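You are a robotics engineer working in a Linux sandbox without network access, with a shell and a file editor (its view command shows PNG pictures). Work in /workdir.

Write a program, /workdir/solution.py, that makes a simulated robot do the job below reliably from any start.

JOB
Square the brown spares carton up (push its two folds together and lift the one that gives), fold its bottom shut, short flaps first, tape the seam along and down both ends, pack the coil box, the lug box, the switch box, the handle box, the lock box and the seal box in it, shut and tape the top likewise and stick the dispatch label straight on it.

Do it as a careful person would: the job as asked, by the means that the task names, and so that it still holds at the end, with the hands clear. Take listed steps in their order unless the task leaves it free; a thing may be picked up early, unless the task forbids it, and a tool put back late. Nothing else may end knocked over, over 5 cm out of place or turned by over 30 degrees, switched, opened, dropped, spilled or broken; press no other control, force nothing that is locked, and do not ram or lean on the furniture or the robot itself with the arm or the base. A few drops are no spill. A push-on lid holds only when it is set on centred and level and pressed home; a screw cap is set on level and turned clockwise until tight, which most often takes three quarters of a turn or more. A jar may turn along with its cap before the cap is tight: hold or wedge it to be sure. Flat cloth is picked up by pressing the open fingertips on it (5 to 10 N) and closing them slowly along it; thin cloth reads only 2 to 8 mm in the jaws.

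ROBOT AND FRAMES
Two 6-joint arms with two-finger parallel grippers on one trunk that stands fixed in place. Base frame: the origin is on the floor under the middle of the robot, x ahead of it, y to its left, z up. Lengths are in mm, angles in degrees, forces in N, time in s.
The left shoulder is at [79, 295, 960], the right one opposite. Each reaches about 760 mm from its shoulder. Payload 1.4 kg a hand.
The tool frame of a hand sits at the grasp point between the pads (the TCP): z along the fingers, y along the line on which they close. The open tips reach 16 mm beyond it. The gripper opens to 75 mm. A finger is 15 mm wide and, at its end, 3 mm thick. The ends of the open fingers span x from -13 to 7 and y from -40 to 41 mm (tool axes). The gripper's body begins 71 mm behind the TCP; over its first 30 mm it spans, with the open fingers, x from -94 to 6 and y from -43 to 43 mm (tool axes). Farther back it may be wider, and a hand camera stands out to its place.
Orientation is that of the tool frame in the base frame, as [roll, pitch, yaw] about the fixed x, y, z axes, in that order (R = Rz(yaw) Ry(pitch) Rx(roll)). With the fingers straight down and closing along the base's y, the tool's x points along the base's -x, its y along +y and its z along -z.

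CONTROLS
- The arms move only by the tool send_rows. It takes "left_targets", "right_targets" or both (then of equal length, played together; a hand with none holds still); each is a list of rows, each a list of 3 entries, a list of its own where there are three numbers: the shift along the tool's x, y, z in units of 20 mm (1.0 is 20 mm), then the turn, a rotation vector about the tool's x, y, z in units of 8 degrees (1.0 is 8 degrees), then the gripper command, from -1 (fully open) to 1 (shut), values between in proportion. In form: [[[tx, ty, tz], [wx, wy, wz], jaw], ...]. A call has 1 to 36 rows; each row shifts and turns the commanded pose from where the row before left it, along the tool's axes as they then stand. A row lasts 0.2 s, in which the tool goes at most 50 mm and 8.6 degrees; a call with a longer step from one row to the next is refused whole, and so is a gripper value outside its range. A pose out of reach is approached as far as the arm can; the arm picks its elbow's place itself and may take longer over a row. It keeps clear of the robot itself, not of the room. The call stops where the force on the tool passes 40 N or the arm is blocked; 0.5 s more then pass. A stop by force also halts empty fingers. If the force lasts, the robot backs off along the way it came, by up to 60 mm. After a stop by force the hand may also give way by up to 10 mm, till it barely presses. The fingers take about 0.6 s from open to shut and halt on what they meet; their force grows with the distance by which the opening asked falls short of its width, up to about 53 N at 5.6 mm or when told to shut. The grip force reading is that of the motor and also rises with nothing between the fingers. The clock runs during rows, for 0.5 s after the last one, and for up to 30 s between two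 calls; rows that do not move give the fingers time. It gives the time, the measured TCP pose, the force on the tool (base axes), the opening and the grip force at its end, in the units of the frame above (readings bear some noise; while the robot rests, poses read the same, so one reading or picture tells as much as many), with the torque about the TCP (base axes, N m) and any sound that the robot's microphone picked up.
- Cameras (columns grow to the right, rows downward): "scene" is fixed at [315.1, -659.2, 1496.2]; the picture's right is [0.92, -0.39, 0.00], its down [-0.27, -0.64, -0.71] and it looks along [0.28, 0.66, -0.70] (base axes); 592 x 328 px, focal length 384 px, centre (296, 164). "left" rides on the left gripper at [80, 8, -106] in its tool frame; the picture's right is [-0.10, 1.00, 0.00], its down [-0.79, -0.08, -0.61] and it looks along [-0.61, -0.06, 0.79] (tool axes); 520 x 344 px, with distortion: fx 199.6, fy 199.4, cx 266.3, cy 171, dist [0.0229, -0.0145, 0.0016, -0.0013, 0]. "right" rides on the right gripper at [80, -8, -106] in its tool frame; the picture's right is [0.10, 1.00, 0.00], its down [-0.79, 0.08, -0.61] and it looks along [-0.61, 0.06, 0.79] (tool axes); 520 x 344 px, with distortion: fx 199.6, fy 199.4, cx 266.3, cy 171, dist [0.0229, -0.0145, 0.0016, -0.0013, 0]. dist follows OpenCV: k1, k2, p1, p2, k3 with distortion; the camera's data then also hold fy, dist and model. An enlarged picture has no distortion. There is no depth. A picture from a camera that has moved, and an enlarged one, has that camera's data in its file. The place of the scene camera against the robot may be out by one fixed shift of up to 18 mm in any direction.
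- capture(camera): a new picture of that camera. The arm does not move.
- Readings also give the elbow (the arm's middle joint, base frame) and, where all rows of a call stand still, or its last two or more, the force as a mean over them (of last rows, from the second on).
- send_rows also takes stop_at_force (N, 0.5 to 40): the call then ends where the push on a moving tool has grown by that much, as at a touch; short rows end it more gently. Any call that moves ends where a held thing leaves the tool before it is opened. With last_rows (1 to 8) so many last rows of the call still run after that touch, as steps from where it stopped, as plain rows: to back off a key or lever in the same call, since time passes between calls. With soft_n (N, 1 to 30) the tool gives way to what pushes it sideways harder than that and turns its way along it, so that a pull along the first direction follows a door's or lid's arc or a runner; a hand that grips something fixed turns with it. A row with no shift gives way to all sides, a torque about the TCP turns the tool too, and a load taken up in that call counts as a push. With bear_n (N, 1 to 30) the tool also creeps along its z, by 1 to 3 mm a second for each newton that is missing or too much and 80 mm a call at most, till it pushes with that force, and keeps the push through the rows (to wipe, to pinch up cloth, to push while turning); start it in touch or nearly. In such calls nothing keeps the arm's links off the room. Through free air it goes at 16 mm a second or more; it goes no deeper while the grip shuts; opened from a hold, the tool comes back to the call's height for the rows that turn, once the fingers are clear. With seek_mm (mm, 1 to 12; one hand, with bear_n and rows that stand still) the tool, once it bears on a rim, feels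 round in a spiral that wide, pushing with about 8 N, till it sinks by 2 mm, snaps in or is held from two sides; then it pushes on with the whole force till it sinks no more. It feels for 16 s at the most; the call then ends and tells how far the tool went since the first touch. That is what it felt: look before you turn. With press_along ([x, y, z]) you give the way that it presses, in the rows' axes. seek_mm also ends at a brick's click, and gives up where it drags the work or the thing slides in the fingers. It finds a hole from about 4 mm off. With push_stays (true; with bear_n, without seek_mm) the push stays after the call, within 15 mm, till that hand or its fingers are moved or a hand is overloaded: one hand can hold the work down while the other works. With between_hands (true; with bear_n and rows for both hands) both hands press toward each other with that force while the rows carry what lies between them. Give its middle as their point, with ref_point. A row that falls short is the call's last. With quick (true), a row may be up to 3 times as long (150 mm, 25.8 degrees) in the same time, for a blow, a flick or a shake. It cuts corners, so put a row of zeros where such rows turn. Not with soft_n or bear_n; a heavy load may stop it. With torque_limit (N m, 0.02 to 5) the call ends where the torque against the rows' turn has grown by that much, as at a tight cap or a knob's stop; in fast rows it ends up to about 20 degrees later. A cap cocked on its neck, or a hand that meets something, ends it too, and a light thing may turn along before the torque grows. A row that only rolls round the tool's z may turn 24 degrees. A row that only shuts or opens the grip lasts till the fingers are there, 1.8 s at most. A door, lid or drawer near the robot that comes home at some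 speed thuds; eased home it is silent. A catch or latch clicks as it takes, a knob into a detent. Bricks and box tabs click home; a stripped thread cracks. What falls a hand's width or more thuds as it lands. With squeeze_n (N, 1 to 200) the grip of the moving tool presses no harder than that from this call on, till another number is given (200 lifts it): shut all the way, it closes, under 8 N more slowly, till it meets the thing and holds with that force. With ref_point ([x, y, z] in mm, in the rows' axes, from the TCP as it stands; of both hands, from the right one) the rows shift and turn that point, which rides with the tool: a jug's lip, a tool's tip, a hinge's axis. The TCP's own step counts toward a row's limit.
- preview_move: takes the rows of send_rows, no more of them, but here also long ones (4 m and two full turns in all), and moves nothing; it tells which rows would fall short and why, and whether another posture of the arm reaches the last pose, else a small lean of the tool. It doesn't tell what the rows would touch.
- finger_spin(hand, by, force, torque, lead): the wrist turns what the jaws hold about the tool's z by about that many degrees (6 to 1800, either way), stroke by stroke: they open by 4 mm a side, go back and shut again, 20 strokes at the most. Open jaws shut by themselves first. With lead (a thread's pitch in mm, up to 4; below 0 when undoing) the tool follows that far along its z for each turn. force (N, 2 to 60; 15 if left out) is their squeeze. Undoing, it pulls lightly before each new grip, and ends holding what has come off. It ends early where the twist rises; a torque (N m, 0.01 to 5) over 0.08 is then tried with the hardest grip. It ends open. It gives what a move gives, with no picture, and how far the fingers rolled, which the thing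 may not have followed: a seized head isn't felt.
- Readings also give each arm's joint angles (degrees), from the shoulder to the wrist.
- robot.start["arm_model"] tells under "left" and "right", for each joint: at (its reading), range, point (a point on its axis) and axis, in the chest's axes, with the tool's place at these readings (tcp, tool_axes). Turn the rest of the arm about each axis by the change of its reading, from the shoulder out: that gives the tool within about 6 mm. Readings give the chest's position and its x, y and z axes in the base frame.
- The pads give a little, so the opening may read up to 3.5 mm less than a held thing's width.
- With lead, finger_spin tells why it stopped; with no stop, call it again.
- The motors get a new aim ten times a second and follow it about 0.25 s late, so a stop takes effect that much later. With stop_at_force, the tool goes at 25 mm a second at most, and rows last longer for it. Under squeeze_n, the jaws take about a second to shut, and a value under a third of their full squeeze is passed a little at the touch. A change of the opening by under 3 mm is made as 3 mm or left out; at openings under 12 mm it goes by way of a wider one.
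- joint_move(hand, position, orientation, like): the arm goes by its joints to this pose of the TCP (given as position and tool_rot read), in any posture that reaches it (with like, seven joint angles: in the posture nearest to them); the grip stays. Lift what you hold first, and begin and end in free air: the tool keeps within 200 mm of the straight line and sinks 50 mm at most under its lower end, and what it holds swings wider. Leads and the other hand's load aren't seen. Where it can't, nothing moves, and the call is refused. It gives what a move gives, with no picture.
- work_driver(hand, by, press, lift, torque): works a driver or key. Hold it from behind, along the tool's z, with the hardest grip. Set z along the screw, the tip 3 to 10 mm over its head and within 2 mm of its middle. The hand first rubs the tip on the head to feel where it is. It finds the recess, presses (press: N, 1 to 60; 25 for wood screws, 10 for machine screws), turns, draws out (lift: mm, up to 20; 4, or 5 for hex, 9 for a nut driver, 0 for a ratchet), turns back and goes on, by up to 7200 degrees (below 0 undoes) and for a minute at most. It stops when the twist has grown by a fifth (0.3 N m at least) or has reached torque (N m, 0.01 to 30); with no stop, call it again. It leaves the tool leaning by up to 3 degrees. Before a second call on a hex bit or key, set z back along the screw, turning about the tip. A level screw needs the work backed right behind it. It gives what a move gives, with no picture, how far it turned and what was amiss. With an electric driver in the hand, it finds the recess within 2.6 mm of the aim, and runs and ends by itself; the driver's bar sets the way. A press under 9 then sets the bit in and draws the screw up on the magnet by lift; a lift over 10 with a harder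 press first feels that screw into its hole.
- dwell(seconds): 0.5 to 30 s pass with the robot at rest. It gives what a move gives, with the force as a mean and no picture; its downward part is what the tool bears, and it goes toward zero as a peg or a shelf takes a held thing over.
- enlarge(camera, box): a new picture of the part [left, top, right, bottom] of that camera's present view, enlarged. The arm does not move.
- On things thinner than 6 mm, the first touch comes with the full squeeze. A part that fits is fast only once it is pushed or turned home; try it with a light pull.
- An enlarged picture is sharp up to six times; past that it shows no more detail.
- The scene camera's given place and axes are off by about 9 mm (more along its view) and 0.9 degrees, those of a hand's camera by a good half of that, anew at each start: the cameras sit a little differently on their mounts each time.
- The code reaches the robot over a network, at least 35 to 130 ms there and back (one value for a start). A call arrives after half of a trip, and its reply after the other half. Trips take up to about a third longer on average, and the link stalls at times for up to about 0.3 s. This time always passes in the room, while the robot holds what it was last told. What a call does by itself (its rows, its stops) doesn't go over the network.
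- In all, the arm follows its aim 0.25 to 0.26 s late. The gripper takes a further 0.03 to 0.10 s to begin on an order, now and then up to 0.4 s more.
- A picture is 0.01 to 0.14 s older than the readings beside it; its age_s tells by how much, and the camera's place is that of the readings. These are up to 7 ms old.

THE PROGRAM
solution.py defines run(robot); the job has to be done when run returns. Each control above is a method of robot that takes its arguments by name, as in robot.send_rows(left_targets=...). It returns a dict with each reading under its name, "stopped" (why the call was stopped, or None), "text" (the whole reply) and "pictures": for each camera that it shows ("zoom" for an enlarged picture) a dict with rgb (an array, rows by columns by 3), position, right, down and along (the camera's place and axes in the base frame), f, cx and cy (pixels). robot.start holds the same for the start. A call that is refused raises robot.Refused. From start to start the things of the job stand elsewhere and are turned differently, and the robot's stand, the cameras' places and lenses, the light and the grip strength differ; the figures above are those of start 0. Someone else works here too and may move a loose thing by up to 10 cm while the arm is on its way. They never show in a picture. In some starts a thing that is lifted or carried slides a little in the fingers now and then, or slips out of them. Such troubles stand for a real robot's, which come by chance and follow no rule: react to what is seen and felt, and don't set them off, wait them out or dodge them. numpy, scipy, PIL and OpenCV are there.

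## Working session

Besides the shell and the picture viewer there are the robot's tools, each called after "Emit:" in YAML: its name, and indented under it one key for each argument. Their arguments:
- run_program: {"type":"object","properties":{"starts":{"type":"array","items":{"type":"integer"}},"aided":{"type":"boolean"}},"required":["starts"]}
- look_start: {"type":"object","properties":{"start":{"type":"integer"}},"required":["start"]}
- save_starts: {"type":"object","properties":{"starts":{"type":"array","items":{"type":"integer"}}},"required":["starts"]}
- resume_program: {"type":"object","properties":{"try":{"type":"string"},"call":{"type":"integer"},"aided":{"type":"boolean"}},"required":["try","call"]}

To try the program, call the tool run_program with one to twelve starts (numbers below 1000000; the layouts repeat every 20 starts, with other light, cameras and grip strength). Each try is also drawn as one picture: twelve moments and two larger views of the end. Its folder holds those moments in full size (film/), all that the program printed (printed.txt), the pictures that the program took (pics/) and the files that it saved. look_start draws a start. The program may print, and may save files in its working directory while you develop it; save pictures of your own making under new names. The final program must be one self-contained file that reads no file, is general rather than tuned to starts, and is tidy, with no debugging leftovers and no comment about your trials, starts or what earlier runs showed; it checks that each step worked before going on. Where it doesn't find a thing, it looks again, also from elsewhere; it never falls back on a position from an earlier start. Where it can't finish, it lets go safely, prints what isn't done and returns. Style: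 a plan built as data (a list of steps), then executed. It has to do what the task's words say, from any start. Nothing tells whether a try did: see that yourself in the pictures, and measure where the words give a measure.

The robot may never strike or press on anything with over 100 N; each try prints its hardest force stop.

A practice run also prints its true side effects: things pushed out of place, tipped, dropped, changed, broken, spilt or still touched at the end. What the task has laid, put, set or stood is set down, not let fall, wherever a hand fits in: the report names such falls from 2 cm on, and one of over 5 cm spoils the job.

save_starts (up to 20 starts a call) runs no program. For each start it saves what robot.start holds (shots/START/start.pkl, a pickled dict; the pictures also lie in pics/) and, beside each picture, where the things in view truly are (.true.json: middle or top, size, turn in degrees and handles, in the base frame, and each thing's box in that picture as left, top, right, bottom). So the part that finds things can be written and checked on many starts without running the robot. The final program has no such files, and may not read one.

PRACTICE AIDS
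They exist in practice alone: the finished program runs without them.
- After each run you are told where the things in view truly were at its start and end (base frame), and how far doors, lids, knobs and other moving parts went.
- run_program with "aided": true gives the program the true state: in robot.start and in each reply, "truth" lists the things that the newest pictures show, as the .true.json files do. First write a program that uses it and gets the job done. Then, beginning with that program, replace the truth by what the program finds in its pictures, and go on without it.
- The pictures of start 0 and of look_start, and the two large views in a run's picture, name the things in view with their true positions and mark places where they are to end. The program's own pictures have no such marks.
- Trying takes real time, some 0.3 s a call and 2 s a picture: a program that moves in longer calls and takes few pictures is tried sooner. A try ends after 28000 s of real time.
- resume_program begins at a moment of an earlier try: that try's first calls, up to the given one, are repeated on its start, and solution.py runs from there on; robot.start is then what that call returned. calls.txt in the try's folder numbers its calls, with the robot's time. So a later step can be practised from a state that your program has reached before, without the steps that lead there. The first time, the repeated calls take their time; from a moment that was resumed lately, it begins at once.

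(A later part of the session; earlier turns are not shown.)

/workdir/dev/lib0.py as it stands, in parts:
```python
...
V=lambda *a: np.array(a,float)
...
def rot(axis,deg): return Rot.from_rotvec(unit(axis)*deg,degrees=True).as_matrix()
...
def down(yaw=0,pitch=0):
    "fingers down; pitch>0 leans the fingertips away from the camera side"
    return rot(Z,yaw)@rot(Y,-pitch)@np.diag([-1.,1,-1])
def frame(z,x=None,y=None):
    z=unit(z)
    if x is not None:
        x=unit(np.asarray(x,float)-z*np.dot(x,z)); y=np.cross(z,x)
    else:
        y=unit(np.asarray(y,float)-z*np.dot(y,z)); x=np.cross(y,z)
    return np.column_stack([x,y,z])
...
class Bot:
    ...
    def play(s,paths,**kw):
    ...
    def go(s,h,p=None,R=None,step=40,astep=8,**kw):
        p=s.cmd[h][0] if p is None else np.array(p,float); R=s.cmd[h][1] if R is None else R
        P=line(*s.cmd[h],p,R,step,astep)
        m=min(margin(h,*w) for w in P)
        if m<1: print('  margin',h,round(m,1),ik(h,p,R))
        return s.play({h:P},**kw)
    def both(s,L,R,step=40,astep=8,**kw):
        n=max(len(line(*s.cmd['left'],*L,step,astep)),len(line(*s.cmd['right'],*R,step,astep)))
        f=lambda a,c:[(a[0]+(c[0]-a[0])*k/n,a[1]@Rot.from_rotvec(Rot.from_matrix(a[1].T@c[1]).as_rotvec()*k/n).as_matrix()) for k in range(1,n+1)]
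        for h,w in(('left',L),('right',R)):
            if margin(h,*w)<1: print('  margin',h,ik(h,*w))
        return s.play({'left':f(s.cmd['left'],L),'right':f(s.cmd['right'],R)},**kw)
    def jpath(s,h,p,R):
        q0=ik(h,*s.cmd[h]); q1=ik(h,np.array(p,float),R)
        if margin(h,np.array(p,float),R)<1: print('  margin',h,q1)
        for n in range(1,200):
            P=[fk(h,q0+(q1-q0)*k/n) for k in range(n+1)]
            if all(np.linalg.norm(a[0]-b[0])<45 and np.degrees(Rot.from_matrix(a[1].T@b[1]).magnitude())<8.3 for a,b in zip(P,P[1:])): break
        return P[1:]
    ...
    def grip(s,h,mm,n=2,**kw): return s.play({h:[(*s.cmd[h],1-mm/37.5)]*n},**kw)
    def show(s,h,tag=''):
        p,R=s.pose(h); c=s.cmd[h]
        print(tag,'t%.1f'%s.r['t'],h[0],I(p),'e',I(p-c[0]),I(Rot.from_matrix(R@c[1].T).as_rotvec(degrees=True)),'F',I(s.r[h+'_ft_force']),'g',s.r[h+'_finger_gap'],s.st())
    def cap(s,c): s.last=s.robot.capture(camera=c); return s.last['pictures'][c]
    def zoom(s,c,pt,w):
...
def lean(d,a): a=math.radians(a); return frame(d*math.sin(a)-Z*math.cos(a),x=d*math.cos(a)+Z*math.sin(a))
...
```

```bash
cd /workdir; ls; ls dev runs; cat dev/lib0.py; cat dev/e5.py; cat dev/mk.sh
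```

```text
dev
log.pkl
pics
runs
shots
solution.py
start0
dev:
dry.py
e1.py
e2.py
e3.py
e4.py
e5.py
kin.py
lib0.py
mk.sh
mont.py
ortho0.py

runs:
002_start13
003_start13
004_start13
005_start2
006_start7
007_start7
008_start7
009_start7
010_start7
011_start7
012_start7
013_start7
014_start7
import numpy as np, cv2, json, pickle, time, math
from scipy.spatial.transform import Rotation as Rot
np.set_printoptions(precision=1,suppress=True,linewidth=170)
V=lambda *a: np.array(a,float)
def unit(v): v=np.asarray(v,float); return v/np.linalg.norm(v)
def R_of(rpy): return Rot.from_euler('xyz',rpy,degrees=True).as_matrix()
def rot(axis,deg): return Rot.from_rotvec(unit(axis)*deg,degrees=True).as_matrix()
X,Y,Z=np.eye(3)
def pose(r,h): return np.array(r[h+'_position'],float),R_of(r[h+'_tool_rot'])
def down(yaw=0,pitch=0):
    "fingers down; pitch>0 leans the fingertips away from the camera side"
    return rot(Z,yaw)@rot(Y,-pitch)@np.diag([-1.,1,-1])
def frame(z,x=None,y=None):
    z=unit(z)
    if x is not None:
        x=unit(np.asarray(x,float)-z*np.dot(x,z)); y=np.cross(z,x)
    else:
        y=unit(np.asarray(y,float)-z*np.dot(y,z)); x=np.cross(y,z)
    return np.column_stack([x,y,z])
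BASE={'left':V(60,300,960),'right':V(60,-300,960)}
LO=V(-148,-88,2,-88,-88,-118); HI=V(148,118,175,88,88,118)
FORE=math.hypot(245,60); FANG=math.degrees(math.atan2(60,245))
def ik(h,p,R):
    w=p-R@V(44,0,166.3)-BASE[h]
    q1=math.atan2(w[1],w[0]); e=V(math.cos(q1),math.sin(q1),0); n=V(-e[1],e[0],0)
    z=R[:,2]; q5=math.asin(max(-1,min(1,z@n))); pit=math.atan2(z@e,z[2])
    if pit<-0.5: pit+=2*math.pi
    a=e*math.sin(pit)+Z*math.cos(pit)
    r=w@e-20-74*math.sin(pit); hh=w[2]-74*math.cos(pit); d=math.hypot(r,hh)
    c=(d*d-264**2-FORE**2)/(2*264*FORE)
    if abs(c)>1: return None
    b=math.acos(c); q2=math.atan2(r,hh)-math.atan2(FORE*math.sin(b),264+FORE*c)
    q3=math.degrees(b)+FANG; q2=math.degrees(q2)
    x0=np.cross(n,a); y0=np.cross(z,x0)
    return V(math.degrees(q1),q2,q3,math.degrees(pit)-q2-q3,math.degrees(q5),math.degrees(math.atan2(R[:,0]@y0,R[:,0]@x0)))
def fk(h,q,full=False):
    R=rot(Z,q[0]); s=BASE[h]+R@V(20,0,0)
    R=R@rot(Y,q[1]); e=s+R@V(0,0,264)
    R=R@rot(Y,q[2]); j=e+R@V(-60,0,245)
    R=R@rot(Y,q[3]); w=j+R@V(0,0,74)
    R=R@rot(X,-q[4])@rot(Z,q[5]); p=w+R@V(44,0,166.3)
    return (p,R,[s,e,j,w]) if full else (p,R)
def margin(h,p,R):
    q=ik(h,p,R)
    return -99 if q is None else min((q-LO).min(),(HI-q).min(),q[2]-FANG-5)
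def joints(r,h):
    a=r[h+'_joint angles']
    return V(-a[0],a[1],a[3],a[4],a[5]-90,-a[6]) if h=='left' else V(a[0],a[1],a[3],a[4],90-a[5],a[6])
def line(p,R,p1,R1,step=40,astep=8):
    rv=Rot.from_matrix(R.T@R1).as_rotvec(degrees=True)
    n=int(max(1,np.ceil(np.linalg.norm(p1-p)/step),np.ceil(np.linalg.norm(rv)/astep)))
    return [(p+(p1-p)*k/n,R@Rot.from_rotvec(rv*k/n,degrees=True).as_matrix()) for k in range(1,n+1)]
KP=V(80,80,80,10,10,10)
def jac(h,q):
    p,R=fk(h,q); J=np.zeros((6,6))
    for i in range(6):
        d=np.zeros(6); d[i]=.01; p1,R1=fk(h,q+d); M=R1@R.T
        J[:,i]=np.r_[(p1-p)/1000,M[2,1],M[0,2],M[1,0]]/math.radians(.01)
    return J
def loaded(h,p,R,F,T=(0,0,0)):
    q=ik(h,np.array(p,float),R); return fk(h,q+np.degrees(jac(h,q).T@np.r_[F,T]/KP))
LOG=[]; RESUME=None
class Bot:
    def __init__(s,robot):
        s.robot=robot; s.r=robot.start
        if 'left_position' not in s.r: s.r=robot.dwell(seconds=0.5)
        s.cmd={h:pose(s.r,h) for h in BASE}
        s.jaw={h:(1 if s.r[h+'_finger_force']>3 or s.r[h+'_finger_gap']<2 else max(-1,1-s.r[h+'_finger_gap']/37.5)) for h in BASE}
        s.n0=0
        if RESUME:
            s.n0=RESUME[0]; s.cmd={h:(np.array(c[0]),np.array(c[1])) for h,c in RESUME[1].items()}; s.jaw=RESUME[2] or s.jaw
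    def pose(s,h): return pose(s.r,h)
    def play(s,paths,**kw):
        "paths: {hand:[(p,R[,jaw])...]}"
        n=max(len(v) for v in paths.values())
        for i in range(0,n,36):
            a={}
            for h,P in paths.items():
                rows=[]; p,R=s.cmd[h]
                for k in range(i,min(n,i+36)):
                    w=P[min(k,len(P)-1)]
                    if len(w)>2: s.jaw[h]=w[2]
                    rows.append([(R.T@(w[0]-p)/20).tolist(),(Rot.from_matrix(R.T@w[1]).as_rotvec(degrees=True)/8).tolist(),float(s.jaw[h])]); p,R=w[:2]
                s.cmd[h]=(p,R); a[h+'_targets']=rows
            s.r=s.robot.send_rows(**a,**kw)
            LOG.append((s.robot._n,dict(s.cmd),{k:v for k,v in s.r.items() if k not in('text','pictures')},dict(s.jaw))); pickle.dump(LOG,open('log.pkl','wb'))
            ex={k:v for k,v in s.r.items() if not k.startswith(('left_','right_','chest')) and k not in('text','t','truth','pictures') and 'joints allow' not in k and 'stopped in' not in k and v is not None}
            if ex: print('  !!',s.r['t'],str(list(ex.values()))[:110])
            if s.r['stopped'] or any('reach' in k for k in ex):
                for h in paths: s.cmd[h]=s.pose(h)
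                return False
        return True
    def go(s,h,p=None,R=None,step=40,astep=8,**kw):
        p=s.cmd[h][0] if p is None else np.array(p,float); R=s.cmd[h][1] if R is None else R
        P=line(*s.cmd[h],p,R,step,astep)
        m=min(margin(h,*w) for w in P)
        if m<1: print('  margin',h,round(m,1),ik(h,p,R))
        return s.play({h:P},**kw)
    def both(s,L,R,step=40,astep=8,**kw):
        n=max(len(line(*s.cmd['left'],*L,step,astep)),len(line(*s.cmd['right'],*R,step,astep)))
        f=lambda a,c:[(a[0]+(c[0]-a[0])*k/n,a[1]@Rot.from_rotvec(Rot.from_matrix(a[1].T@c[1]).as_rotvec()*k/n).as_matrix()) for k in range(1,n+1)]
        for h,w in(('left',L),('right',R)):
            if margin(h,*w)<1: print('  margin',h,ik(h,*w))
        return s.play({'left':f(s.cmd['left'],L),'right':f(s.cmd['right'],R)},**kw)
    def jpath(s,h,p,R):
        q0=ik(h,*s.cmd[h]); q1=ik(h,np.array(p,float),R)
        if margin(h,np.array(p,float),R)<1: print('  margin',h,q1)
        for n in range(1,200):
            P=[fk(h,q0+(q1-q0)*k/n) for k in range(n+1)]
            if all(np.linalg.norm(a[0]-b[0])<45 and np.degrees(Rot.from_matrix(a[1].T@b[1]).magnitude())<8.3 for a,b in zip(P,P[1:])): break
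        return P[1:]
    def jgo(s,h,p,R,**kw): return s.play({h:s.jpath(h,p,R)},**kw)
    def grip(s,h,mm,n=2,**kw): return s.play({h:[(*s.cmd[h],1-mm/37.5)]*n},**kw)
    def show(s,h,tag=''):
        p,R=s.pose(h); c=s.cmd[h]
        print(tag,'t%.1f'%s.r['t'],h[0],I(p),'e',I(p-c[0]),I(Rot.from_matrix(R@c[1].T).as_rotvec(degrees=True)),'F',I(s.r[h+'_ft_force']),'g',s.r[h+'_finger_gap'],s.st())
    def cap(s,c): s.last=s.robot.capture(camera=c); return s.last['pictures'][c]
    def zoom(s,c,pt,w):
        pic=s.robot.start['pictures'].get(c) if c=='scene' else None
        if c=='scene':
            if not hasattr(s,'sc'): s.sc=pic or s.cap(c)
            pic=s.sc
        else: pic=s.cap(c)
        d=np.array(pt,float)-pic['position']; z=d@pic['along']; u=pic['cx']+pic['f']*(d@pic['right'])/z; v=pic['cy']+pic['f']*(d@pic['down'])/z
        H,W=pic['rgb'].shape[:2]; a=min(w*pic['f']/z/2,W/2); b=a*H/W; u=np.clip(u,a,W-a); v=np.clip(v,b,H-b)
        s.last=s.robot.enlarge(camera=c,box=[float(u-a),float(v-b),float(u+a),float(v+b)]); return s.last['pictures']['zoom']
    def truth(s,r=None): return {t['name'].replace('brown spares ','').replace('carton ',''):t for t in (r or s.r).get('truth',[])}
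    def st(s,r=None):
        T=s.truth(r)
        return ' '.join('%s=%d'%(''.join(w[0] for w in k.split()[:2]),t['now']) for k,t in sorted(T.items()) if 'now' in t and k!='back wall' and abs(t['now'])>=1 and not(k=='right wall' and 'left wall' in T))+(' c%s %d %d'%(I(T['carton']['centre']),T['carton']['yaw'],T['carton']['tilt']) if 'carton' in T else '')
    def state(s,r=None): print('    ',s.st(r))
def I(v): return '('+','.join('%d'%round(x) for x in v)+')'
def lean(d,a): a=math.radians(a); return frame(d*math.sin(a)-Z*math.cos(a),x=d*math.cos(a)+Z*math.sin(a))
def cs(a): return math.cos(math.radians(a)),math.sin(math.radians(a))
def movebox(b,t,to,h='left'):
    c=np.array(t['centre']); y=(t['yaw']+90+110)%180-110
    R=down(y); b.jgo(h,c+90*Z,R); b.go(h,c+8*Z,step=25); b.grip(h,0,5,squeeze_n=12); b.go(h,c+90*Z)
    d=V(*to,c[2]); b.go(h,d+90*Z,down(0)); b.go(h,d+6*Z,step=25); b.grip(h,75,3,squeeze_n=200); b.go(h,d+90*Z)
GRIP=V(-108,-27,-3); GR=down(180,-35); ROLLER=V(104,-60,0)
def gunpose(roller,d,lean_):
    "hand pose for the roller centre at `roller`, running along d, handle leaning forward by lean_"
    c,s=cs(lean_); gx=-(Z*c+d*s); gy=-(d*c-Z*s); G=np.column_stack([gx,gy,np.cross(gx,gy)])
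    return roller+G@(GRIP-ROLLER),G@GR
def gunload(roller,d,lean_,F,W=4.):
    p,R=gunpose(roller,d,lean_); com=p+R@GR.T@(V(-18,-15,0)-GRIP)
    return loaded('right',p,R,F+W*Z,np.cross((roller-p)/1000,F)+np.cross((com-p)/1000,W*Z))
def rollerat(b): p,R=b.pose('right'); return p+R@GR.T@(ROLLER-GRIP)
def takegun(b,c,yaw):
    G=rot(Z,yaw); o=np.array(c,float)+G@V(37.5,9.5,0); p=o+G@GRIP; R=G@down(0,10)
    b.jaw['right']=-1
    b.jgo('right',p+90*Z,R); b.go('right',p,step=20); b.grip('right',0,4,squeeze_n=200)
    G=rot(Z,32); p=o+G@GRIP-V(20,0,0); b.go('right',*loaded('right',p+4*Z,G@down(0,10),4*Z,G@V(0,-.36,0)),step=15); b.go('right',p,G@down(0,10),step=10); b.grip('right',75,3); p=b.pose('right')[0]; b.go('right',p+90*Z)
    p[2]=766; b.jgo('right',p+90*Z,G@GR); b.go('right',p,step=20); b.grip('right',0,4); b.show('right'); b.cap('right')
    b.go('right',p+150*Z,step=15); b.cap('right')
def run(robot):
    b=Bot(robot)
    c=V(429,-77,740); yaw=-92
    u=rot(Z,yaw)@X; v=rot(Z,yaw)@Y
    P=lambda a,bb,z: c+a*u+bb*v+z*Z
    def snap(): b.zoom('scene',P(0,0,80),700)
    b.go('left',b.cmd['left'][0]+V(0,30,60)); b.jaw['left']=0; b.jgo('left',V(330,220,960),down(-50,30)); b.cap('left')
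    def at(th): return P(85+150*cs(th)[0],0,21+150*cs(th)[1])
    RR=down(60,0); b.jaw['right']=1
    b.go('right',at(77)+30*Z+30*u,RR); b.go('right',at(77)+30*Z); b.go('right',*loaded('right',at(77),RR,-5*Z-1*u),step=12); b.show('right')
    for th in (90,110,130,148,130,110,92):
        b.go('right',*loaded('right',at(th),RR,-5*Z-1*u),step=10); b.show('right',th)
    b.go('right',at(92)+40*Z,RR,step=15); b.show('right'); b.jgo('right',V(350,-330,950),down(30,20)); b.cap('right'); b.cap('scene')
    T=b.truth(b.last); c=V(*T['carton']['centre'][:2],740); yaw=T['carton']['yaw']; u=rot(Z,yaw)@X; v=rot(Z,yaw)@Y
    def hands(o,phi,F,out=0):
        r=[]
        for h,n in(('left',u),('right',-u)):
            c_,s_=cs(phi); d=v*s_-Z*c_; R=frame(n*.62+d*.78,x=-(v*c_+Z*s_))
            r.append(loaded(h,o-n*(114+out)-R[:,2]*15,R,n*F))
        return r
    o=P(-25,0,77); b.jaw={'left':1,'right':1}
    L,R=hands(o+20*Z,55,0,40); b.play({'left':b.jpath('left',*L),'right':b.jpath('right',*R)})
    b.both(*hands(o,55,0,10),15); b.both(*hands(o,55,4),8); b.show('left'); b.show('right')
    for phi,z in((55,100),(35,150),(15,160),(-5,160),(-20,150)):
        b.both(*hands(P(-25,0,z+15),phi,4),15,4); b.show('right')
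    snap(); b.both(*hands(P(-25,0,149),-20,4),5); b.show('right'); b.both(*hands(P(-25,0,149),-20,0,30),8); b.show('right'); snap(); b.cap('right')
    b.grip('left',0,1)
#!/bin/bash
# mk.sh exp start | mk.sh exp run call
cd /workdir; cat dev/lib0.py > solution.py
if [ -n "$3" ]; then python3 - $2 $3 >> solution.py <<'P'
import sys,pickle,glob,base64
d=glob.glob(f'/workdir/runs/{sys.argv[1]}_*')[0]
L=pickle.load(open(d+'/log.pkl','rb'))
t=[float(l.split()[1]) for l in open(d+'/calls.txt') if l.split()[0]==sys.argv[2]][0]
e=min(L,key=lambda e:abs(e[2]['t']-t)); assert abs(e[2]['t']-t)<.11,(t,e[2]['t'])
pickle.dump(e,open('/tmp/resume.pkl','wb'))
print('RESUME=pickle.loads(bytes.fromhex(%r))'%pickle.dumps((int(sys.argv[2]),{h:(c[0].tolist(),c[1].tolist()) for h,c in e[1].items()},e[3] if len(e)>3 else None)).hex())
P
S=$(ls -d runs/$2_* | sed 's/.*start\([0-9]*\).*/\1/'); R=r
else S=$2; R=; fi
cat dev/$1.py >> solution.py
python3 dev/dry.py $S $R 2>&1 | grep -E "margin|Error|error|line [0-9]" | head -30
true
```

Emit:
resume_program:
  try: "012_start7"
  call: 59
  aided: true

```text
start 7: the program ran to its end; ended at 151 s after 31 calls; force stops 0; side effects: spares switch box broken; picture: runs/015_start7/film.png
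truly, at the start (base frame, mm): brown spares carton middle [430.0, -90.0, 742.0], turned -90.0 degrees; coil box middle [488.0, 293.0, 759.0], turned -1.0 degrees; brown spares carton inside top [385.0, -90.0, 818.0], turned -90.0 degrees; lug box middle [342.0, 326.0, 757.0], turned 164.0 degrees; switch box middle [434.0, 60.0, 755.0], turned 12.0 degrees; handle box middle [275.0, 266.0, 754.0], turned -1.0 degrees; lock box middle [288.0, 160.0, 753.0], turned 34.0 degrees; seal box middle [414.0, 139.0, 752.0], turned 17.0 degrees; dispatch label middle [590.0, 130.0, 815.0], turned -90.0 degrees; brown spares carton front bottom flap middle [341.0, -90.0, 742.0], turned to 0.0 degrees (shut 90.0, open 0.0); brown spares carton left bottom flap middle [345.0, -55.0, 748.0], turned to 0.0 degrees (shut 90.0, open 0.0); brown spares carton back bottom flap middle [341.0, -240.0, 751.0], turned to 0.0 degrees (shut 90.0, open 0.0); brown spares carton left wall middle [430.0, -55.0, 748.0], turned to 2.0 degrees (shut 90.0, open 0.0); brown spares carton back wall middle [430.0, -240.0, 751.0], turned to 178.0 degrees (shut 90.0, open 0.0); brown spares carton left top flap middle [515.0, -55.0, 748.0], turned to 0.0 degrees (shut 90.0, open 0.0); brown spares carton front top flap middle [519.0, -90.0, 742.0], turned to 0.0 degrees (shut 90.0, open 0.0)
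truly, at the end (base frame, mm): brown spares carton middle [422.0, -72.0, 866.0], turned -93.0 degrees; coil box middle [488.0, 293.0, 759.0], turned -1.0 degrees; brown spares carton inside top [499.0, -76.0, 911.0], turned -93.0 degrees; lug box middle [342.0, 326.0, 757.0], turned 164.0 degrees; switch box middle [434.0, 387.0, 755.0], turned 91.0 degrees; handle box middle [275.0, 266.0, 754.0], turned -1.0 degrees; lock box middle [288.0, 160.0, 753.0], turned 34.0 degrees; seal box middle [394.0, 243.0, 752.0], turned 90.0 degrees; dispatch label middle [590.0, 130.0, 815.0], turned -90.0 degrees; brown spares carton right wall middle [492.0, -190.0, 866.0], turned to 88.1 degrees (shut 90.0, open 0.0); brown spares carton right bottom flap middle [492.0, -190.0, 951.0], turned to -0.0 degrees (shut 90.0, open 0.0); brown spares carton left wall middle [505.0, 33.0, 866.0], turned to 88.1 degrees (shut 90.0, open 0.0); brown spares carton left bottom flap middle [505.0, 33.0, 951.0], turned to -0.4 degrees (shut 90.0, open 0.0); brown spares carton right top flap middle [492.0, -190.0, 782.0], turned to 0.1 degrees (shut 90.0, open 0.0); brown spares carton left top flap middle [505.0, 32.0, 782.0], turned to 1.3 degrees (shut 90.0, open 0.0); brown spares carton front bottom flap middle [423.0, -72.0, 955.0], turned to 1.2 degrees (shut 90.0, open 0.0)
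truly, parts that move: brown spares carton front bottom flap turns from 90 (shut) to 0 (open) degrees: 0 at the start, 0 to 1.4 on the way, 1.2 at the end; brown spares carton left bottom flap turns from 90 (shut) to 0 (open) degrees: 0 at the start, -0.4 to 0 on the way, -0.4 at the end; brown spares carton back bottom flap turns from 90 (shut) to 0 (open) degrees: 0 at the start, 0 to 0 on the way, 0 at the end; brown spares carton left wall turns from 90 (shut) to 0 (open) degrees: 2 at the start, 2 to 135 on the way, 88.1 at the end; brown spares carton back wall turns from 90 (shut) to 0 (open) degrees: 178 at the start, 45 to 178 on the way, 85.2 at the end; brown spares carton left top flap turns from 90 (shut) to 0 (open) degrees: 0 at the start, -1 to 6 on the way, 1.3 at the end; brown spares carton front top flap turns from 90 (shut) to 0 (open) degrees: 0 at the start, 0 to 1 on the way, 1 at the end; brown spares carton right wall turns from 90 (shut) to 0 (open) degrees: 24.2 at the start, 24.2 to 135 on the way, 88.1 at the end
 t119.8 r (423,-196,908) e (-1,-7,13) (-2,-1,0) F (3,-2,6) g 0.0 lt=1 lw=74 c(429,-77,742) -92 0
90 t121.1 r (424,-164,912) e (-1,-9,14) (-2,-1,0) F (-3,-2,5) g 0.0 lt=1 lw=87 c(429,-77,742) -92 0
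110 t122.9 r (427,-101,902) e (-1,3,14) (1,-1,0) F (-1,1,4) g 0.0 lt=1 lw=113 c(429,-77,742) -92 0
130 t124.6 r (426,-57,873) e (-3,2,12) (1,0,0) F (-1,-1,2) g 0.0 fb=1 lt=3 lw=134 c(429,-81,743) -92 1
148 t126.2 r (425,-51,870) e (-4,-22,45) (-4,-1,0) F (-2,-5,12) g 0.0 bt=-2 fb=1 lt=5 lw=135 c(429,-81,742) -92 1
130 t127.8 r (428,-57,872) e (-1,2,11) (0,-1,0) F (0,2,5) g 0.0 bt=-2 fb=1 lt=6 lw=135 c(429,-81,742) -92 1
110 t129.5 r (428,-95,891) e (1,9,3) (1,-1,0) F (1,2,2) g 0.0 bt=-1 fb=1 lt=1 lw=122 c(428,-87,742) -92 0
92 t131.1 r (427,-141,910) e (1,9,11) (2,-1,0) F (1,1,6) g 0.0 bt=-1 fb=1 lt=1 lw=103 c(428,-87,742) -92 0
 t132.4 r (424,-154,950) e (-2,3,-1) (0,0,0) F (1,1,0) g 0.0 bt=-1 fb=1 lt=1 lw=89 c(428,-87,742) -92 0
 t138.8 l (423,62,825) e (4,16,-8) (2,0,3) F (0,4,1) g 0.0 lt=1 lw=99 c(428,-76,742) -93 0
 t138.8 r (414,-185,825) e (4,-13,-4) (-2,0,-2) F (0,-5,2) g 0.0 lt=1 lw=99 c(428,-76,742) -93 0
 t139.9 r (411,-183,856) e (2,-11,-10) (-2,1,-3) F (0,-2,-2) g 0.0 lt=1 lw=95 c(422,-62,760) -93 5
 t141.7 r (414,-183,911) e (0,-12,-9) (-3,0,-2) F (-2,-2,-1) g 0.0 lt=1 lw=96 c(390,-63,815) -95 24
 t143.5 r (419,-183,924) e (1,-12,-9) (-3,0,-1) F (-2,-3,0) g 0.0 lt=1 lw=96 c(365,-62,841) -96 43
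 t145.2 r (424,-183,926) e (-1,-12,-7) (-3,0,0) F (-1,-2,-1) g 0.0 lt=1 lw=96 c(346,-62,863) -97 61
 t146.7 r (427,-183,915) e (-1,-11,-6) (-3,-1,1) F (-3,-4,0) g 0.0 lt=1 lw=96 c(345,-62,854) -96 63
 t148.1 r (428,-184,904) e (-1,-12,-2) (-3,0,0) F (0,-2,1) g 0.0 lt=1 lw=94 c(345,-61,853) -96 66
 t149.8 r (427,-212,900) e (0,3,0) (0,0,0) F (-1,0,0) g 0.0 fb=1 lt=1 lw=88 c(422,-72,866) -93 90
```

View /workdir/runs/015_start7/film.png

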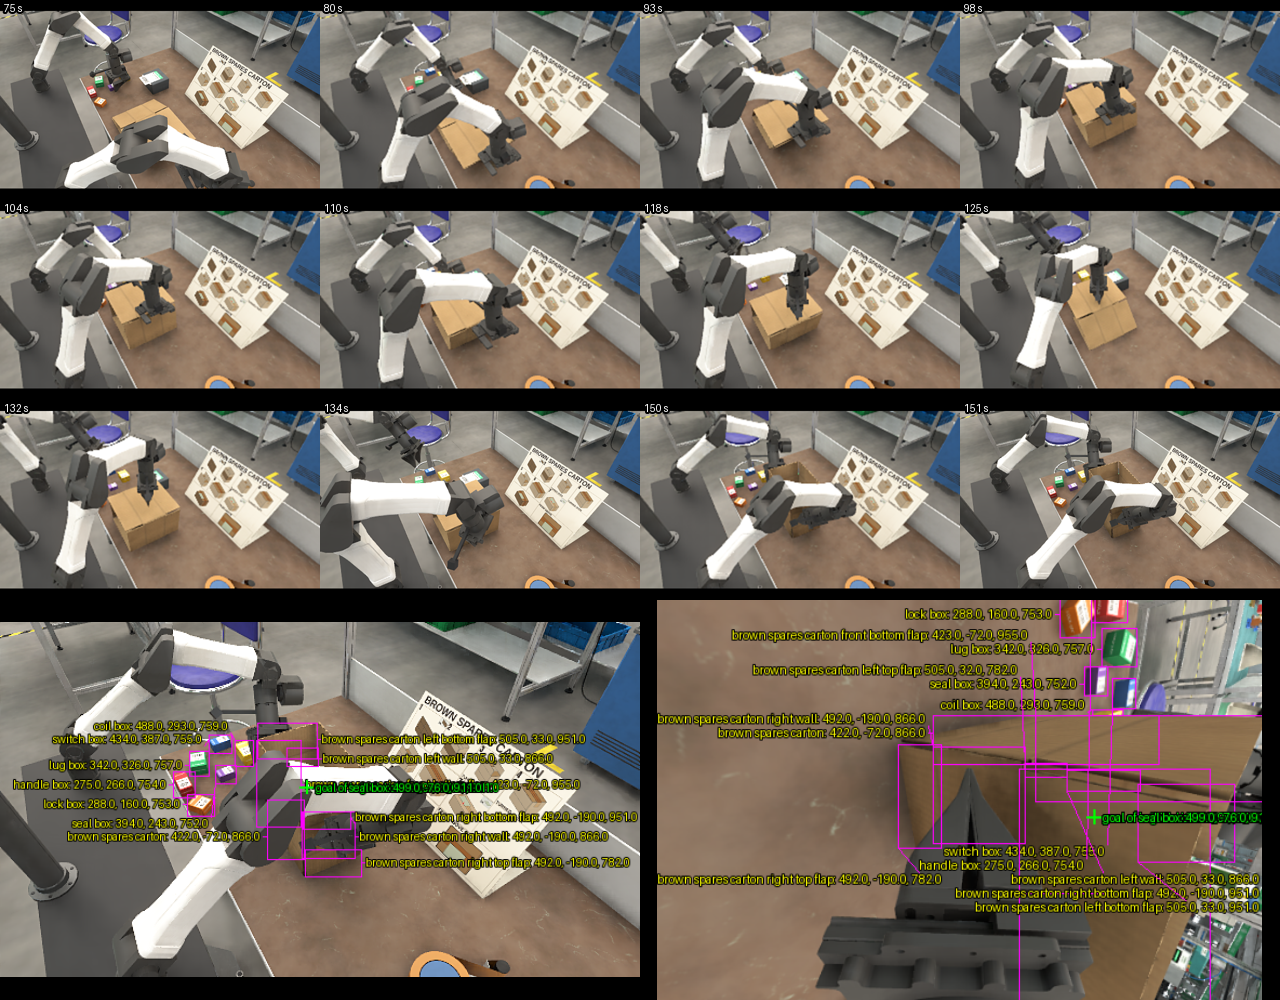

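```bash
cd /workdir; ls runs/015_start7 runs/015_start7/pics; cat runs/015_start7/calls.txt | tail -35; cat dev/mont.py; cat dev/dry.py
```

```text
runs/015_start7:
calls.txt
film
film.png
log.pkl
pics
printed.txt
solution.py

runs/015_start7/pics:
080_scene.json
080_scene.png
083_left.json
083_left.png
099_right.json
099_right.png
100_scene.json
100_scene.png
110_zoom.json
110_zoom.png
114_zoom.json
114_zoom.png
115_right.json
115_right.png
56 106.0 s send_rows
57 107.9 s send_rows
58 110.1 s send_rows
59 110.1 s capture
60 111.1 s send_rows
61 113.2 s send_rows
62 113.3 s capture
63 117.7 s send_rows
64 118.4 s send_rows
65 119.8 s send_rows
66 121.1 s send_rows
67 122.9 s send_rows
68 124.6 s send_rows
69 126.2 s send_rows
70 127.8 s send_rows
71 129.5 s send_rows
72 131.1 s send_rows
73 132.4 s send_rows
74 134.0 s send_rows
75 134.0 s capture
76 134.1 s capture
77 136.3 s send_rows
78 137.4 s send_rows
79 138.8 s send_rows
80 139.9 s send_rows
81 141.7 s send_rows
82 143.5 s send_rows
83 145.2 s send_rows
84 146.7 s send_rows
85 146.7 s enlarge
86 148.1 s send_rows
87 149.8 s send_rows
88 149.9 s enlarge
89 149.9 s capture
90 150.7 s send_rows
import sys,cv2,numpy as np,glob
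# usage: mont.py out cols scale files...
out,cols,sc=sys.argv[1],int(sys.argv[2]),float(sys.argv[3])
import os
if os.path.exists(out): os.remove(out)
ims=[]
for f in [g for g in sys.argv[4:] if os.path.exists(g)]:
    im=cv2.imread(f); im=cv2.resize(im,None,fx=sc,fy=sc,interpolation=cv2.INTER_CUBIC if sc>1 else cv2.INTER_AREA)
    lab=f.split('/')[-1][:-4]
    if 'runs/' in f: lab=f.split('runs/')[1].split('/')[0].replace('start','s')+' '+lab
    cv2.putText(im,lab,(3,14),0,.45,(0,0,0),3);cv2.putText(im,lab,(3,14),0,.45,(0,255,255),1); ims.append(im)
H=max(i.shape[0] for i in ims);W=max(i.shape[1] for i in ims)
rows=(len(ims)+cols-1)//cols
M=np.zeros((rows*H,cols*W,3),np.uint8)
for k,i in enumerate(ims): M[k//cols*H:k//cols*H+i.shape[0],k%cols*W:k%cols*W+i.shape[1]]=i
cv2.imwrite(out,M)
"kinematic dry run of solution.py: dry.py START"
import sys,runpy,pickle,json,numpy as np
from scipy.spatial.transform import Rotation as Rot
i=int(sys.argv[1])
class Fake:
    class Refused(Exception): pass
    def __init__(s):
        s.start=pickle.load(open(f'/workdir/shots/{i}/start.pkl','rb')); T={}
        for c in ['scene','left','right']:
            for t in json.load(open(f'/workdir/shots/{i}/pics/000_{c}.true.json'))['things']: T[t['name']]=t
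        s.start['truth']=list(T.values())
        if len(sys.argv)>2: s.start.update(pickle.load(open('/tmp/resume.pkl','rb'))[2])
        s.r=dict(s.start); s._n=0
    def send_rows(s,**k):
        s.r=dict(s.r); s._n+=1
        for h in('left','right'):
            rows=k.get(h+'_targets')
            if not rows: continue
            p=np.array(s.r[h+'_position']);R=Rot.from_euler('xyz',s.r[h+'_tool_rot'],degrees=True)
            for t,w,j in rows:
                assert np.linalg.norm(t)<=2.5 and np.linalg.norm(w)<=1.075 and abs(j)<=1,(t,w,j)
                p=p+R.apply(np.array(t)*20);R=R*Rot.from_rotvec(np.array(w)*8,degrees=True)
            s.r[h+'_position']=list(p);s.r[h+'_tool_rot']=list(R.as_euler('xyz',degrees=True)); s.r[h+'_finger_gap']=37.5*(1-j); n=len(rows)
        s.r['t']=round(s.r['t']+.6+.2*n,1)
        return s.r
    def dwell(s,**k): return s.r
    def capture(s,camera): return s.r
    def enlarge(s,camera,box): return {'pictures':{'zoom':s.start['pictures'][camera]},'truth':s.r['truth']}
import os;os.chdir('/tmp')
runpy.run_path('/workdir/solution.py')['run'](Fake())
```

```bash
cd /workdir; cat > dev/e6.py <<'E'
def run(robot):
    b=Bot(robot)
    c=V(499,-76,866); yaw=-93
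    u=rot(Z,yaw)@X; v=rot(Z,yaw)@Y
    P=lambda a,bb,z: c+a*u+bb*v+z*Z
    def snap(): b.zoom('scene',P(0,0,0),700)
    L,R=b.cmd['left'],b.cmd['right']
    b.both((L[0]-50*u,L[1]),(R[0]+50*u,R[1]))
    RR=lean(-u,-8)
    RR=frame(-Z+.2*v,x=u)
    b.play({'left':b.jpath('left',V(380,170,1060),down(-60,35)),'right':b.jpath('right',P(150,0,130),RR)}); b.cap('left')
    b.go('right',P(150,0,120)); b.show('right')
    for a,z in ((100,120),(70,110),(60,90),(60,68),(65,55),(70,45),(75,35),(70,55),(60,90),(60,125),(60,160)):
        b.go('right',P(a,0,z),step=8); b.show('right')
        if z==35: b.cap('left')
    b.cap('left')
    for k in range(2):
        for a,z in ((75,120),(72,40),(60,160)):
            b.go('right',P(a,0,z),step=10)
            if z==40 and k: b.grip('right',0,25)
            if z!=120: b.show('right')
    b.grip('right',0,25); b.show('right')
    b.cap('left');b.grip('left',0,1)
E
dev/mk.sh e6 015 90
```

```text
  margin left [ -7.1  57.7  51.2  87.1 -40.1  -6.3]
  margin right [-9.1 54.5 58.2 92.3 35.8 -8.2]
  margin right -99 None
  margin right -8.7 [ 25.7  40.6  49.   80.4  -5.4 -61.8]
  margin right -99 None
  margin right -8.7 [ 25.7  40.6  49.   80.4  -5.4 -61.8]
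  margin right -99 None
```

```bash
cd /workdir; cat > dev/e6.py <<'E'
def run(robot):
    b=Bot(robot)
    c=V(499,-76,866); yaw=-93
    u=rot(Z,yaw)@X; v=rot(Z,yaw)@Y
    P=lambda a,bb,z: c+a*u+bb*v+z*Z
    def snap(): b.zoom('scene',P(0,0,0),700)
    L,R=b.cmd['left'],b.cmd['right']
    b.both((L[0]-50*u,rot(u,30)@L[1]),(R[0]+50*u,rot(u,30)@R[1]))
    RR=frame(-Z+.55*v,x=u)
    b.play({'left':b.jpath('left',V(400,170,1040),down(-50,45))}); b.go('right',P(190,15,60),RR); b.cap('left')
    b.go('right',P(150,15,118)); b.show('right')
    for a,z in ((100,118),(70,110),(60,90),(60,68),(65,55),(70,45),(75,35),(70,55),(60,90),(60,125),(60,160)):
        b.go('right',P(a,15,z),step=8); b.show('right')
        if z==35: b.cap('left')
    b.cap('left')
    for k in range(2):
        for a,z in ((85,120),(72,40),(60,160)):
            b.go('right',P(a,15,z),step=10)
            if z==40 and k: b.grip('right',0,25)
            if z!=120: b.show('right')
    b.grip('right',0,25); b.show('right')
    b.cap('left');b.grip('left',0,1)
E
dev/mk.sh e6 015 90
```

```text
(no output)
```

Emit:
resume_program:
  try: "015_start7"
  call: 90
  aided: true

```text
start 7: the program ran to its end; ended at 199 s after 28 calls; force stops 0; side effects: spares switch box broken; picture: runs/016_start7/film.png
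truly, at the start (base frame, mm): brown spares carton middle [430.0, -90.0, 742.0], turned -90.0 degrees; coil box middle [488.0, 293.0, 759.0], turned -1.0 degrees; brown spares carton inside top [385.0, -90.0, 818.0], turned -90.0 degrees; lug box middle [342.0, 326.0, 757.0], turned 164.0 degrees; switch box middle [434.0, 60.0, 755.0], turned 12.0 degrees; handle box middle [275.0, 266.0, 754.0], turned -1.0 degrees; lock box middle [288.0, 160.0, 753.0], turned 34.0 degrees; seal box middle [414.0, 139.0, 752.0], turned 17.0 degrees; dispatch label middle [590.0, 130.0, 815.0], turned -90.0 degrees; brown spares carton front bottom flap middle [341.0, -90.0, 742.0], turned to 0.0 degrees (shut 90.0, open 0.0); brown spares carton left bottom flap middle [345.0, -55.0, 748.0], turned to 0.0 degrees (shut 90.0, open 0.0); brown spares carton back bottom flap middle [341.0, -240.0, 751.0], turned to 0.0 degrees (shut 90.0, open 0.0); brown spares carton left wall middle [430.0, -55.0, 748.0], turned to 2.0 degrees (shut 90.0, open 0.0); brown spares carton back wall middle [430.0, -240.0, 751.0], turned to 178.0 degrees (shut 90.0, open 0.0); brown spares carton left top flap middle [515.0, -55.0, 748.0], turned to 0.0 degrees (shut 90.0, open 0.0); brown spares carton front top flap middle [519.0, -90.0, 742.0], turned to 0.0 degrees (shut 90.0, open 0.0)
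truly, at the end (base frame, mm): brown spares carton middle [410.0, -9.0, 866.0], turned -98.0 degrees; coil box middle [488.0, 293.0, 759.0], turned -1.0 degrees; brown spares carton inside top [486.0, -19.0, 911.0], turned -98.0 degrees; lug box middle [342.0, 326.0, 757.0], turned 164.0 degrees; switch box middle [434.0, 387.0, 755.0], turned 91.0 degrees; handle box middle [275.0, 266.0, 754.0], turned -1.0 degrees; lock box middle [288.0, 160.0, 753.0], turned 34.0 degrees; seal box middle [394.0, 243.0, 752.0], turned 90.0 degrees; dispatch label middle [590.0, 130.0, 815.0], turned -90.0 degrees; brown spares carton right bottom flap middle [473.0, -121.0, 947.0], turned to 26.2 degrees (shut 90.0, open 0.0); brown spares carton back bottom flap middle [561.0, -45.0, 955.0], turned to -1.5 degrees (shut 90.0, open 0.0); brown spares carton left bottom flap middle [501.0, 84.0, 951.0], turned to -0.4 degrees (shut 90.0, open 0.0); brown spares carton right wall middle [470.0, -138.0, 866.0], turned to 84.2 degrees (shut 90.0, open 0.0); brown spares carton front bottom flap middle [411.0, -9.0, 955.0], turned to 1.2 degrees (shut 90.0, open 0.0); brown spares carton back wall middle [560.0, -45.0, 866.0], turned to 95.8 degrees (shut 90.0, open 0.0); brown spares carton left wall middle [501.0, 84.0, 866.0], turned to 84.2 degrees (shut 90.0, open 0.0)
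truly, parts that move: brown spares carton front bottom flap turns from 90 (shut) to 0 (open) degrees: 0 at the start, 0 to 1.4 on the way, 1.2 at the end; brown spares carton left bottom flap turns from 90 (shut) to 0 (open) degrees: 0 at the start, -0.4 to 0 on the way, -0.4 at the end; brown spares carton back bottom flap turns from 90 (shut) to 0 (open) degrees: 0 at the start, -7.8 to 0 on the way, -1.5 at the end; brown spares carton left wall turns from 90 (shut) to 0 (open) degrees: 2 at the start, 2 to 135 on the way, 84.2 at the end; brown spares carton back wall turns from 90 (shut) to 0 (open) degrees: 178 at the start, 45 to 178 on the way, 95.8 at the end; brown spares carton left top flap turns from 90 (shut) to 0 (open) degrees: 0 at the start, 0 to 6 on the way, 1.3 at the end; brown spares carton front top flap turns from 90 (shut) to 0 (open) degrees: 0 at the start, 0 to 2.5 on the way, 1 at the end; brown spares carton right wall turns from 90 (shut) to 0 (open) degrees: 77.4 at the start, 74.5 to 135 on the way, 84.2 at the end
 t158.3 r (505,-227,985) e (-1,0,1) (0,0,0) F (-2,-1,0) g 0.0 bt=1 fb=1 ft=1 lt=1 lw=90 rb=1 c(414,-42,866) -96 90
 t160.2 r (510,-183,986) e (2,-6,2) (0,-1,0) F (-2,-1,0) g 0.0 bt=1 fb=1 ft=1 lt=1 lw=89 rb=2 c(415,-40,868) -95 90
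 t161.6 r (512,-161,984) e (2,-14,8) (-1,-1,-1) F (0,-4,1) g 0.0 bt=1 fb=1 ft=1 lt=1 lw=86 rb=10 c(415,-23,866) -95 90
 t162.7 r (517,-147,981) e (6,-10,25) (-1,-4,-1) F (-1,-2,5) g 0.0 bt=1 fb=1 ft=1 lt=1 lw=81 rb=18 c(418,-11,866) -95 90
 t163.9 r (529,-136,975) e (18,0,41) (1,-8,-1) F (-1,0,8) g 0.0 bb=-3 bt=5 fb=1 lt=1 lw=78 rb=27 c(422,-8,868) -93 91
 t164.8 r (536,-132,968) e (25,9,46) (3,-10,-1) F (0,1,6) g 0.0 bb=-5 bt=6 fb=1 lt=1 lw=79 rb=35 c(423,-11,868) -93 91
 t165.8 r (531,-139,953) e (21,8,42) (3,-8,-1) F (-1,-1,7) g 0.0 bb=-6 bt=5 fb=1 lt=1 lw=79 rb=40 c(420,-11,866) -93 90
 t166.8 r (532,-141,943) e (22,10,42) (3,-9,-1) F (-1,0,7) g 0.0 bb=-7 bt=5 fb=1 lt=1 lw=79 rb=46 c(420,-11,866) -93 90
 t167.9 r (521,-145,943) e (11,2,22) (1,-5,0) F (0,-1,4) g 0.0 bb=-5 bt=1 fb=1 ft=2 lt=1 lw=80 rb=44 c(416,-12,866) -93 90
 t169.5 r (511,-143,956) e (0,-7,0) (-1,0,0) F (-1,-2,0) g 0.0 bb=-2 bt=1 fb=1 ft=1 lt=1 lw=82 rb=36 c(412,-10,867) -96 90
 t171.1 r (514,-140,991) e (3,-3,0) (0,0,0) F (0,0,0) g 0.0 bb=-1 bt=1 fb=1 ft=1 lt=1 lw=82 rb=21 c(413,-10,866) -95 90
 t172.6 r (512,-136,1025) e (1,0,-1) (0,0,0) F (-3,-1,-2) g 0.0 bb=-1 bt=1 fb=1 ft=1 lt=1 lw=82 rb=21 c(413,-10,866) -95 90
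 t176.6 r (525,-144,938) e (14,4,32) (2,-5,0) F (-2,-1,6) g 0.0 bb=-5 bt=2 fb=1 lt=1 lw=82 rb=47 c(414,-10,866) -95 90
 t179.8 r (511,-139,1025) e (0,-2,-1) (0,0,0) F (0,0,0) g 0.0 bb=-1 bt=1 fb=1 ft=1 lt=1 lw=83 rb=23 c(412,-9,866) -97 90
 t189.2 r (523,-147,935) e (13,1,29) (2,-5,0) F (-2,0,8) g 0.0 bb=-4 bt=2 fb=1 lt=1 lw=83 rb=48 c(412,-9,866) -97 90
 t192.4 r (511,-139,1026) e (0,-2,0) (0,0,0) F (-2,-2,-1) g 0.0 bb=-1 bt=1 fb=1 ft=1 lt=1 lw=84 rb=26 c(410,-9,866) -98 90
 t197.9 r (511,-139,1026) e (0,-2,0) (0,0,0) F (-1,-1,0) g 0.0 bb=-1 bt=1 fb=1 ft=1 lt=1 lw=84 rb=26 c(410,-9,866) -98 90
```

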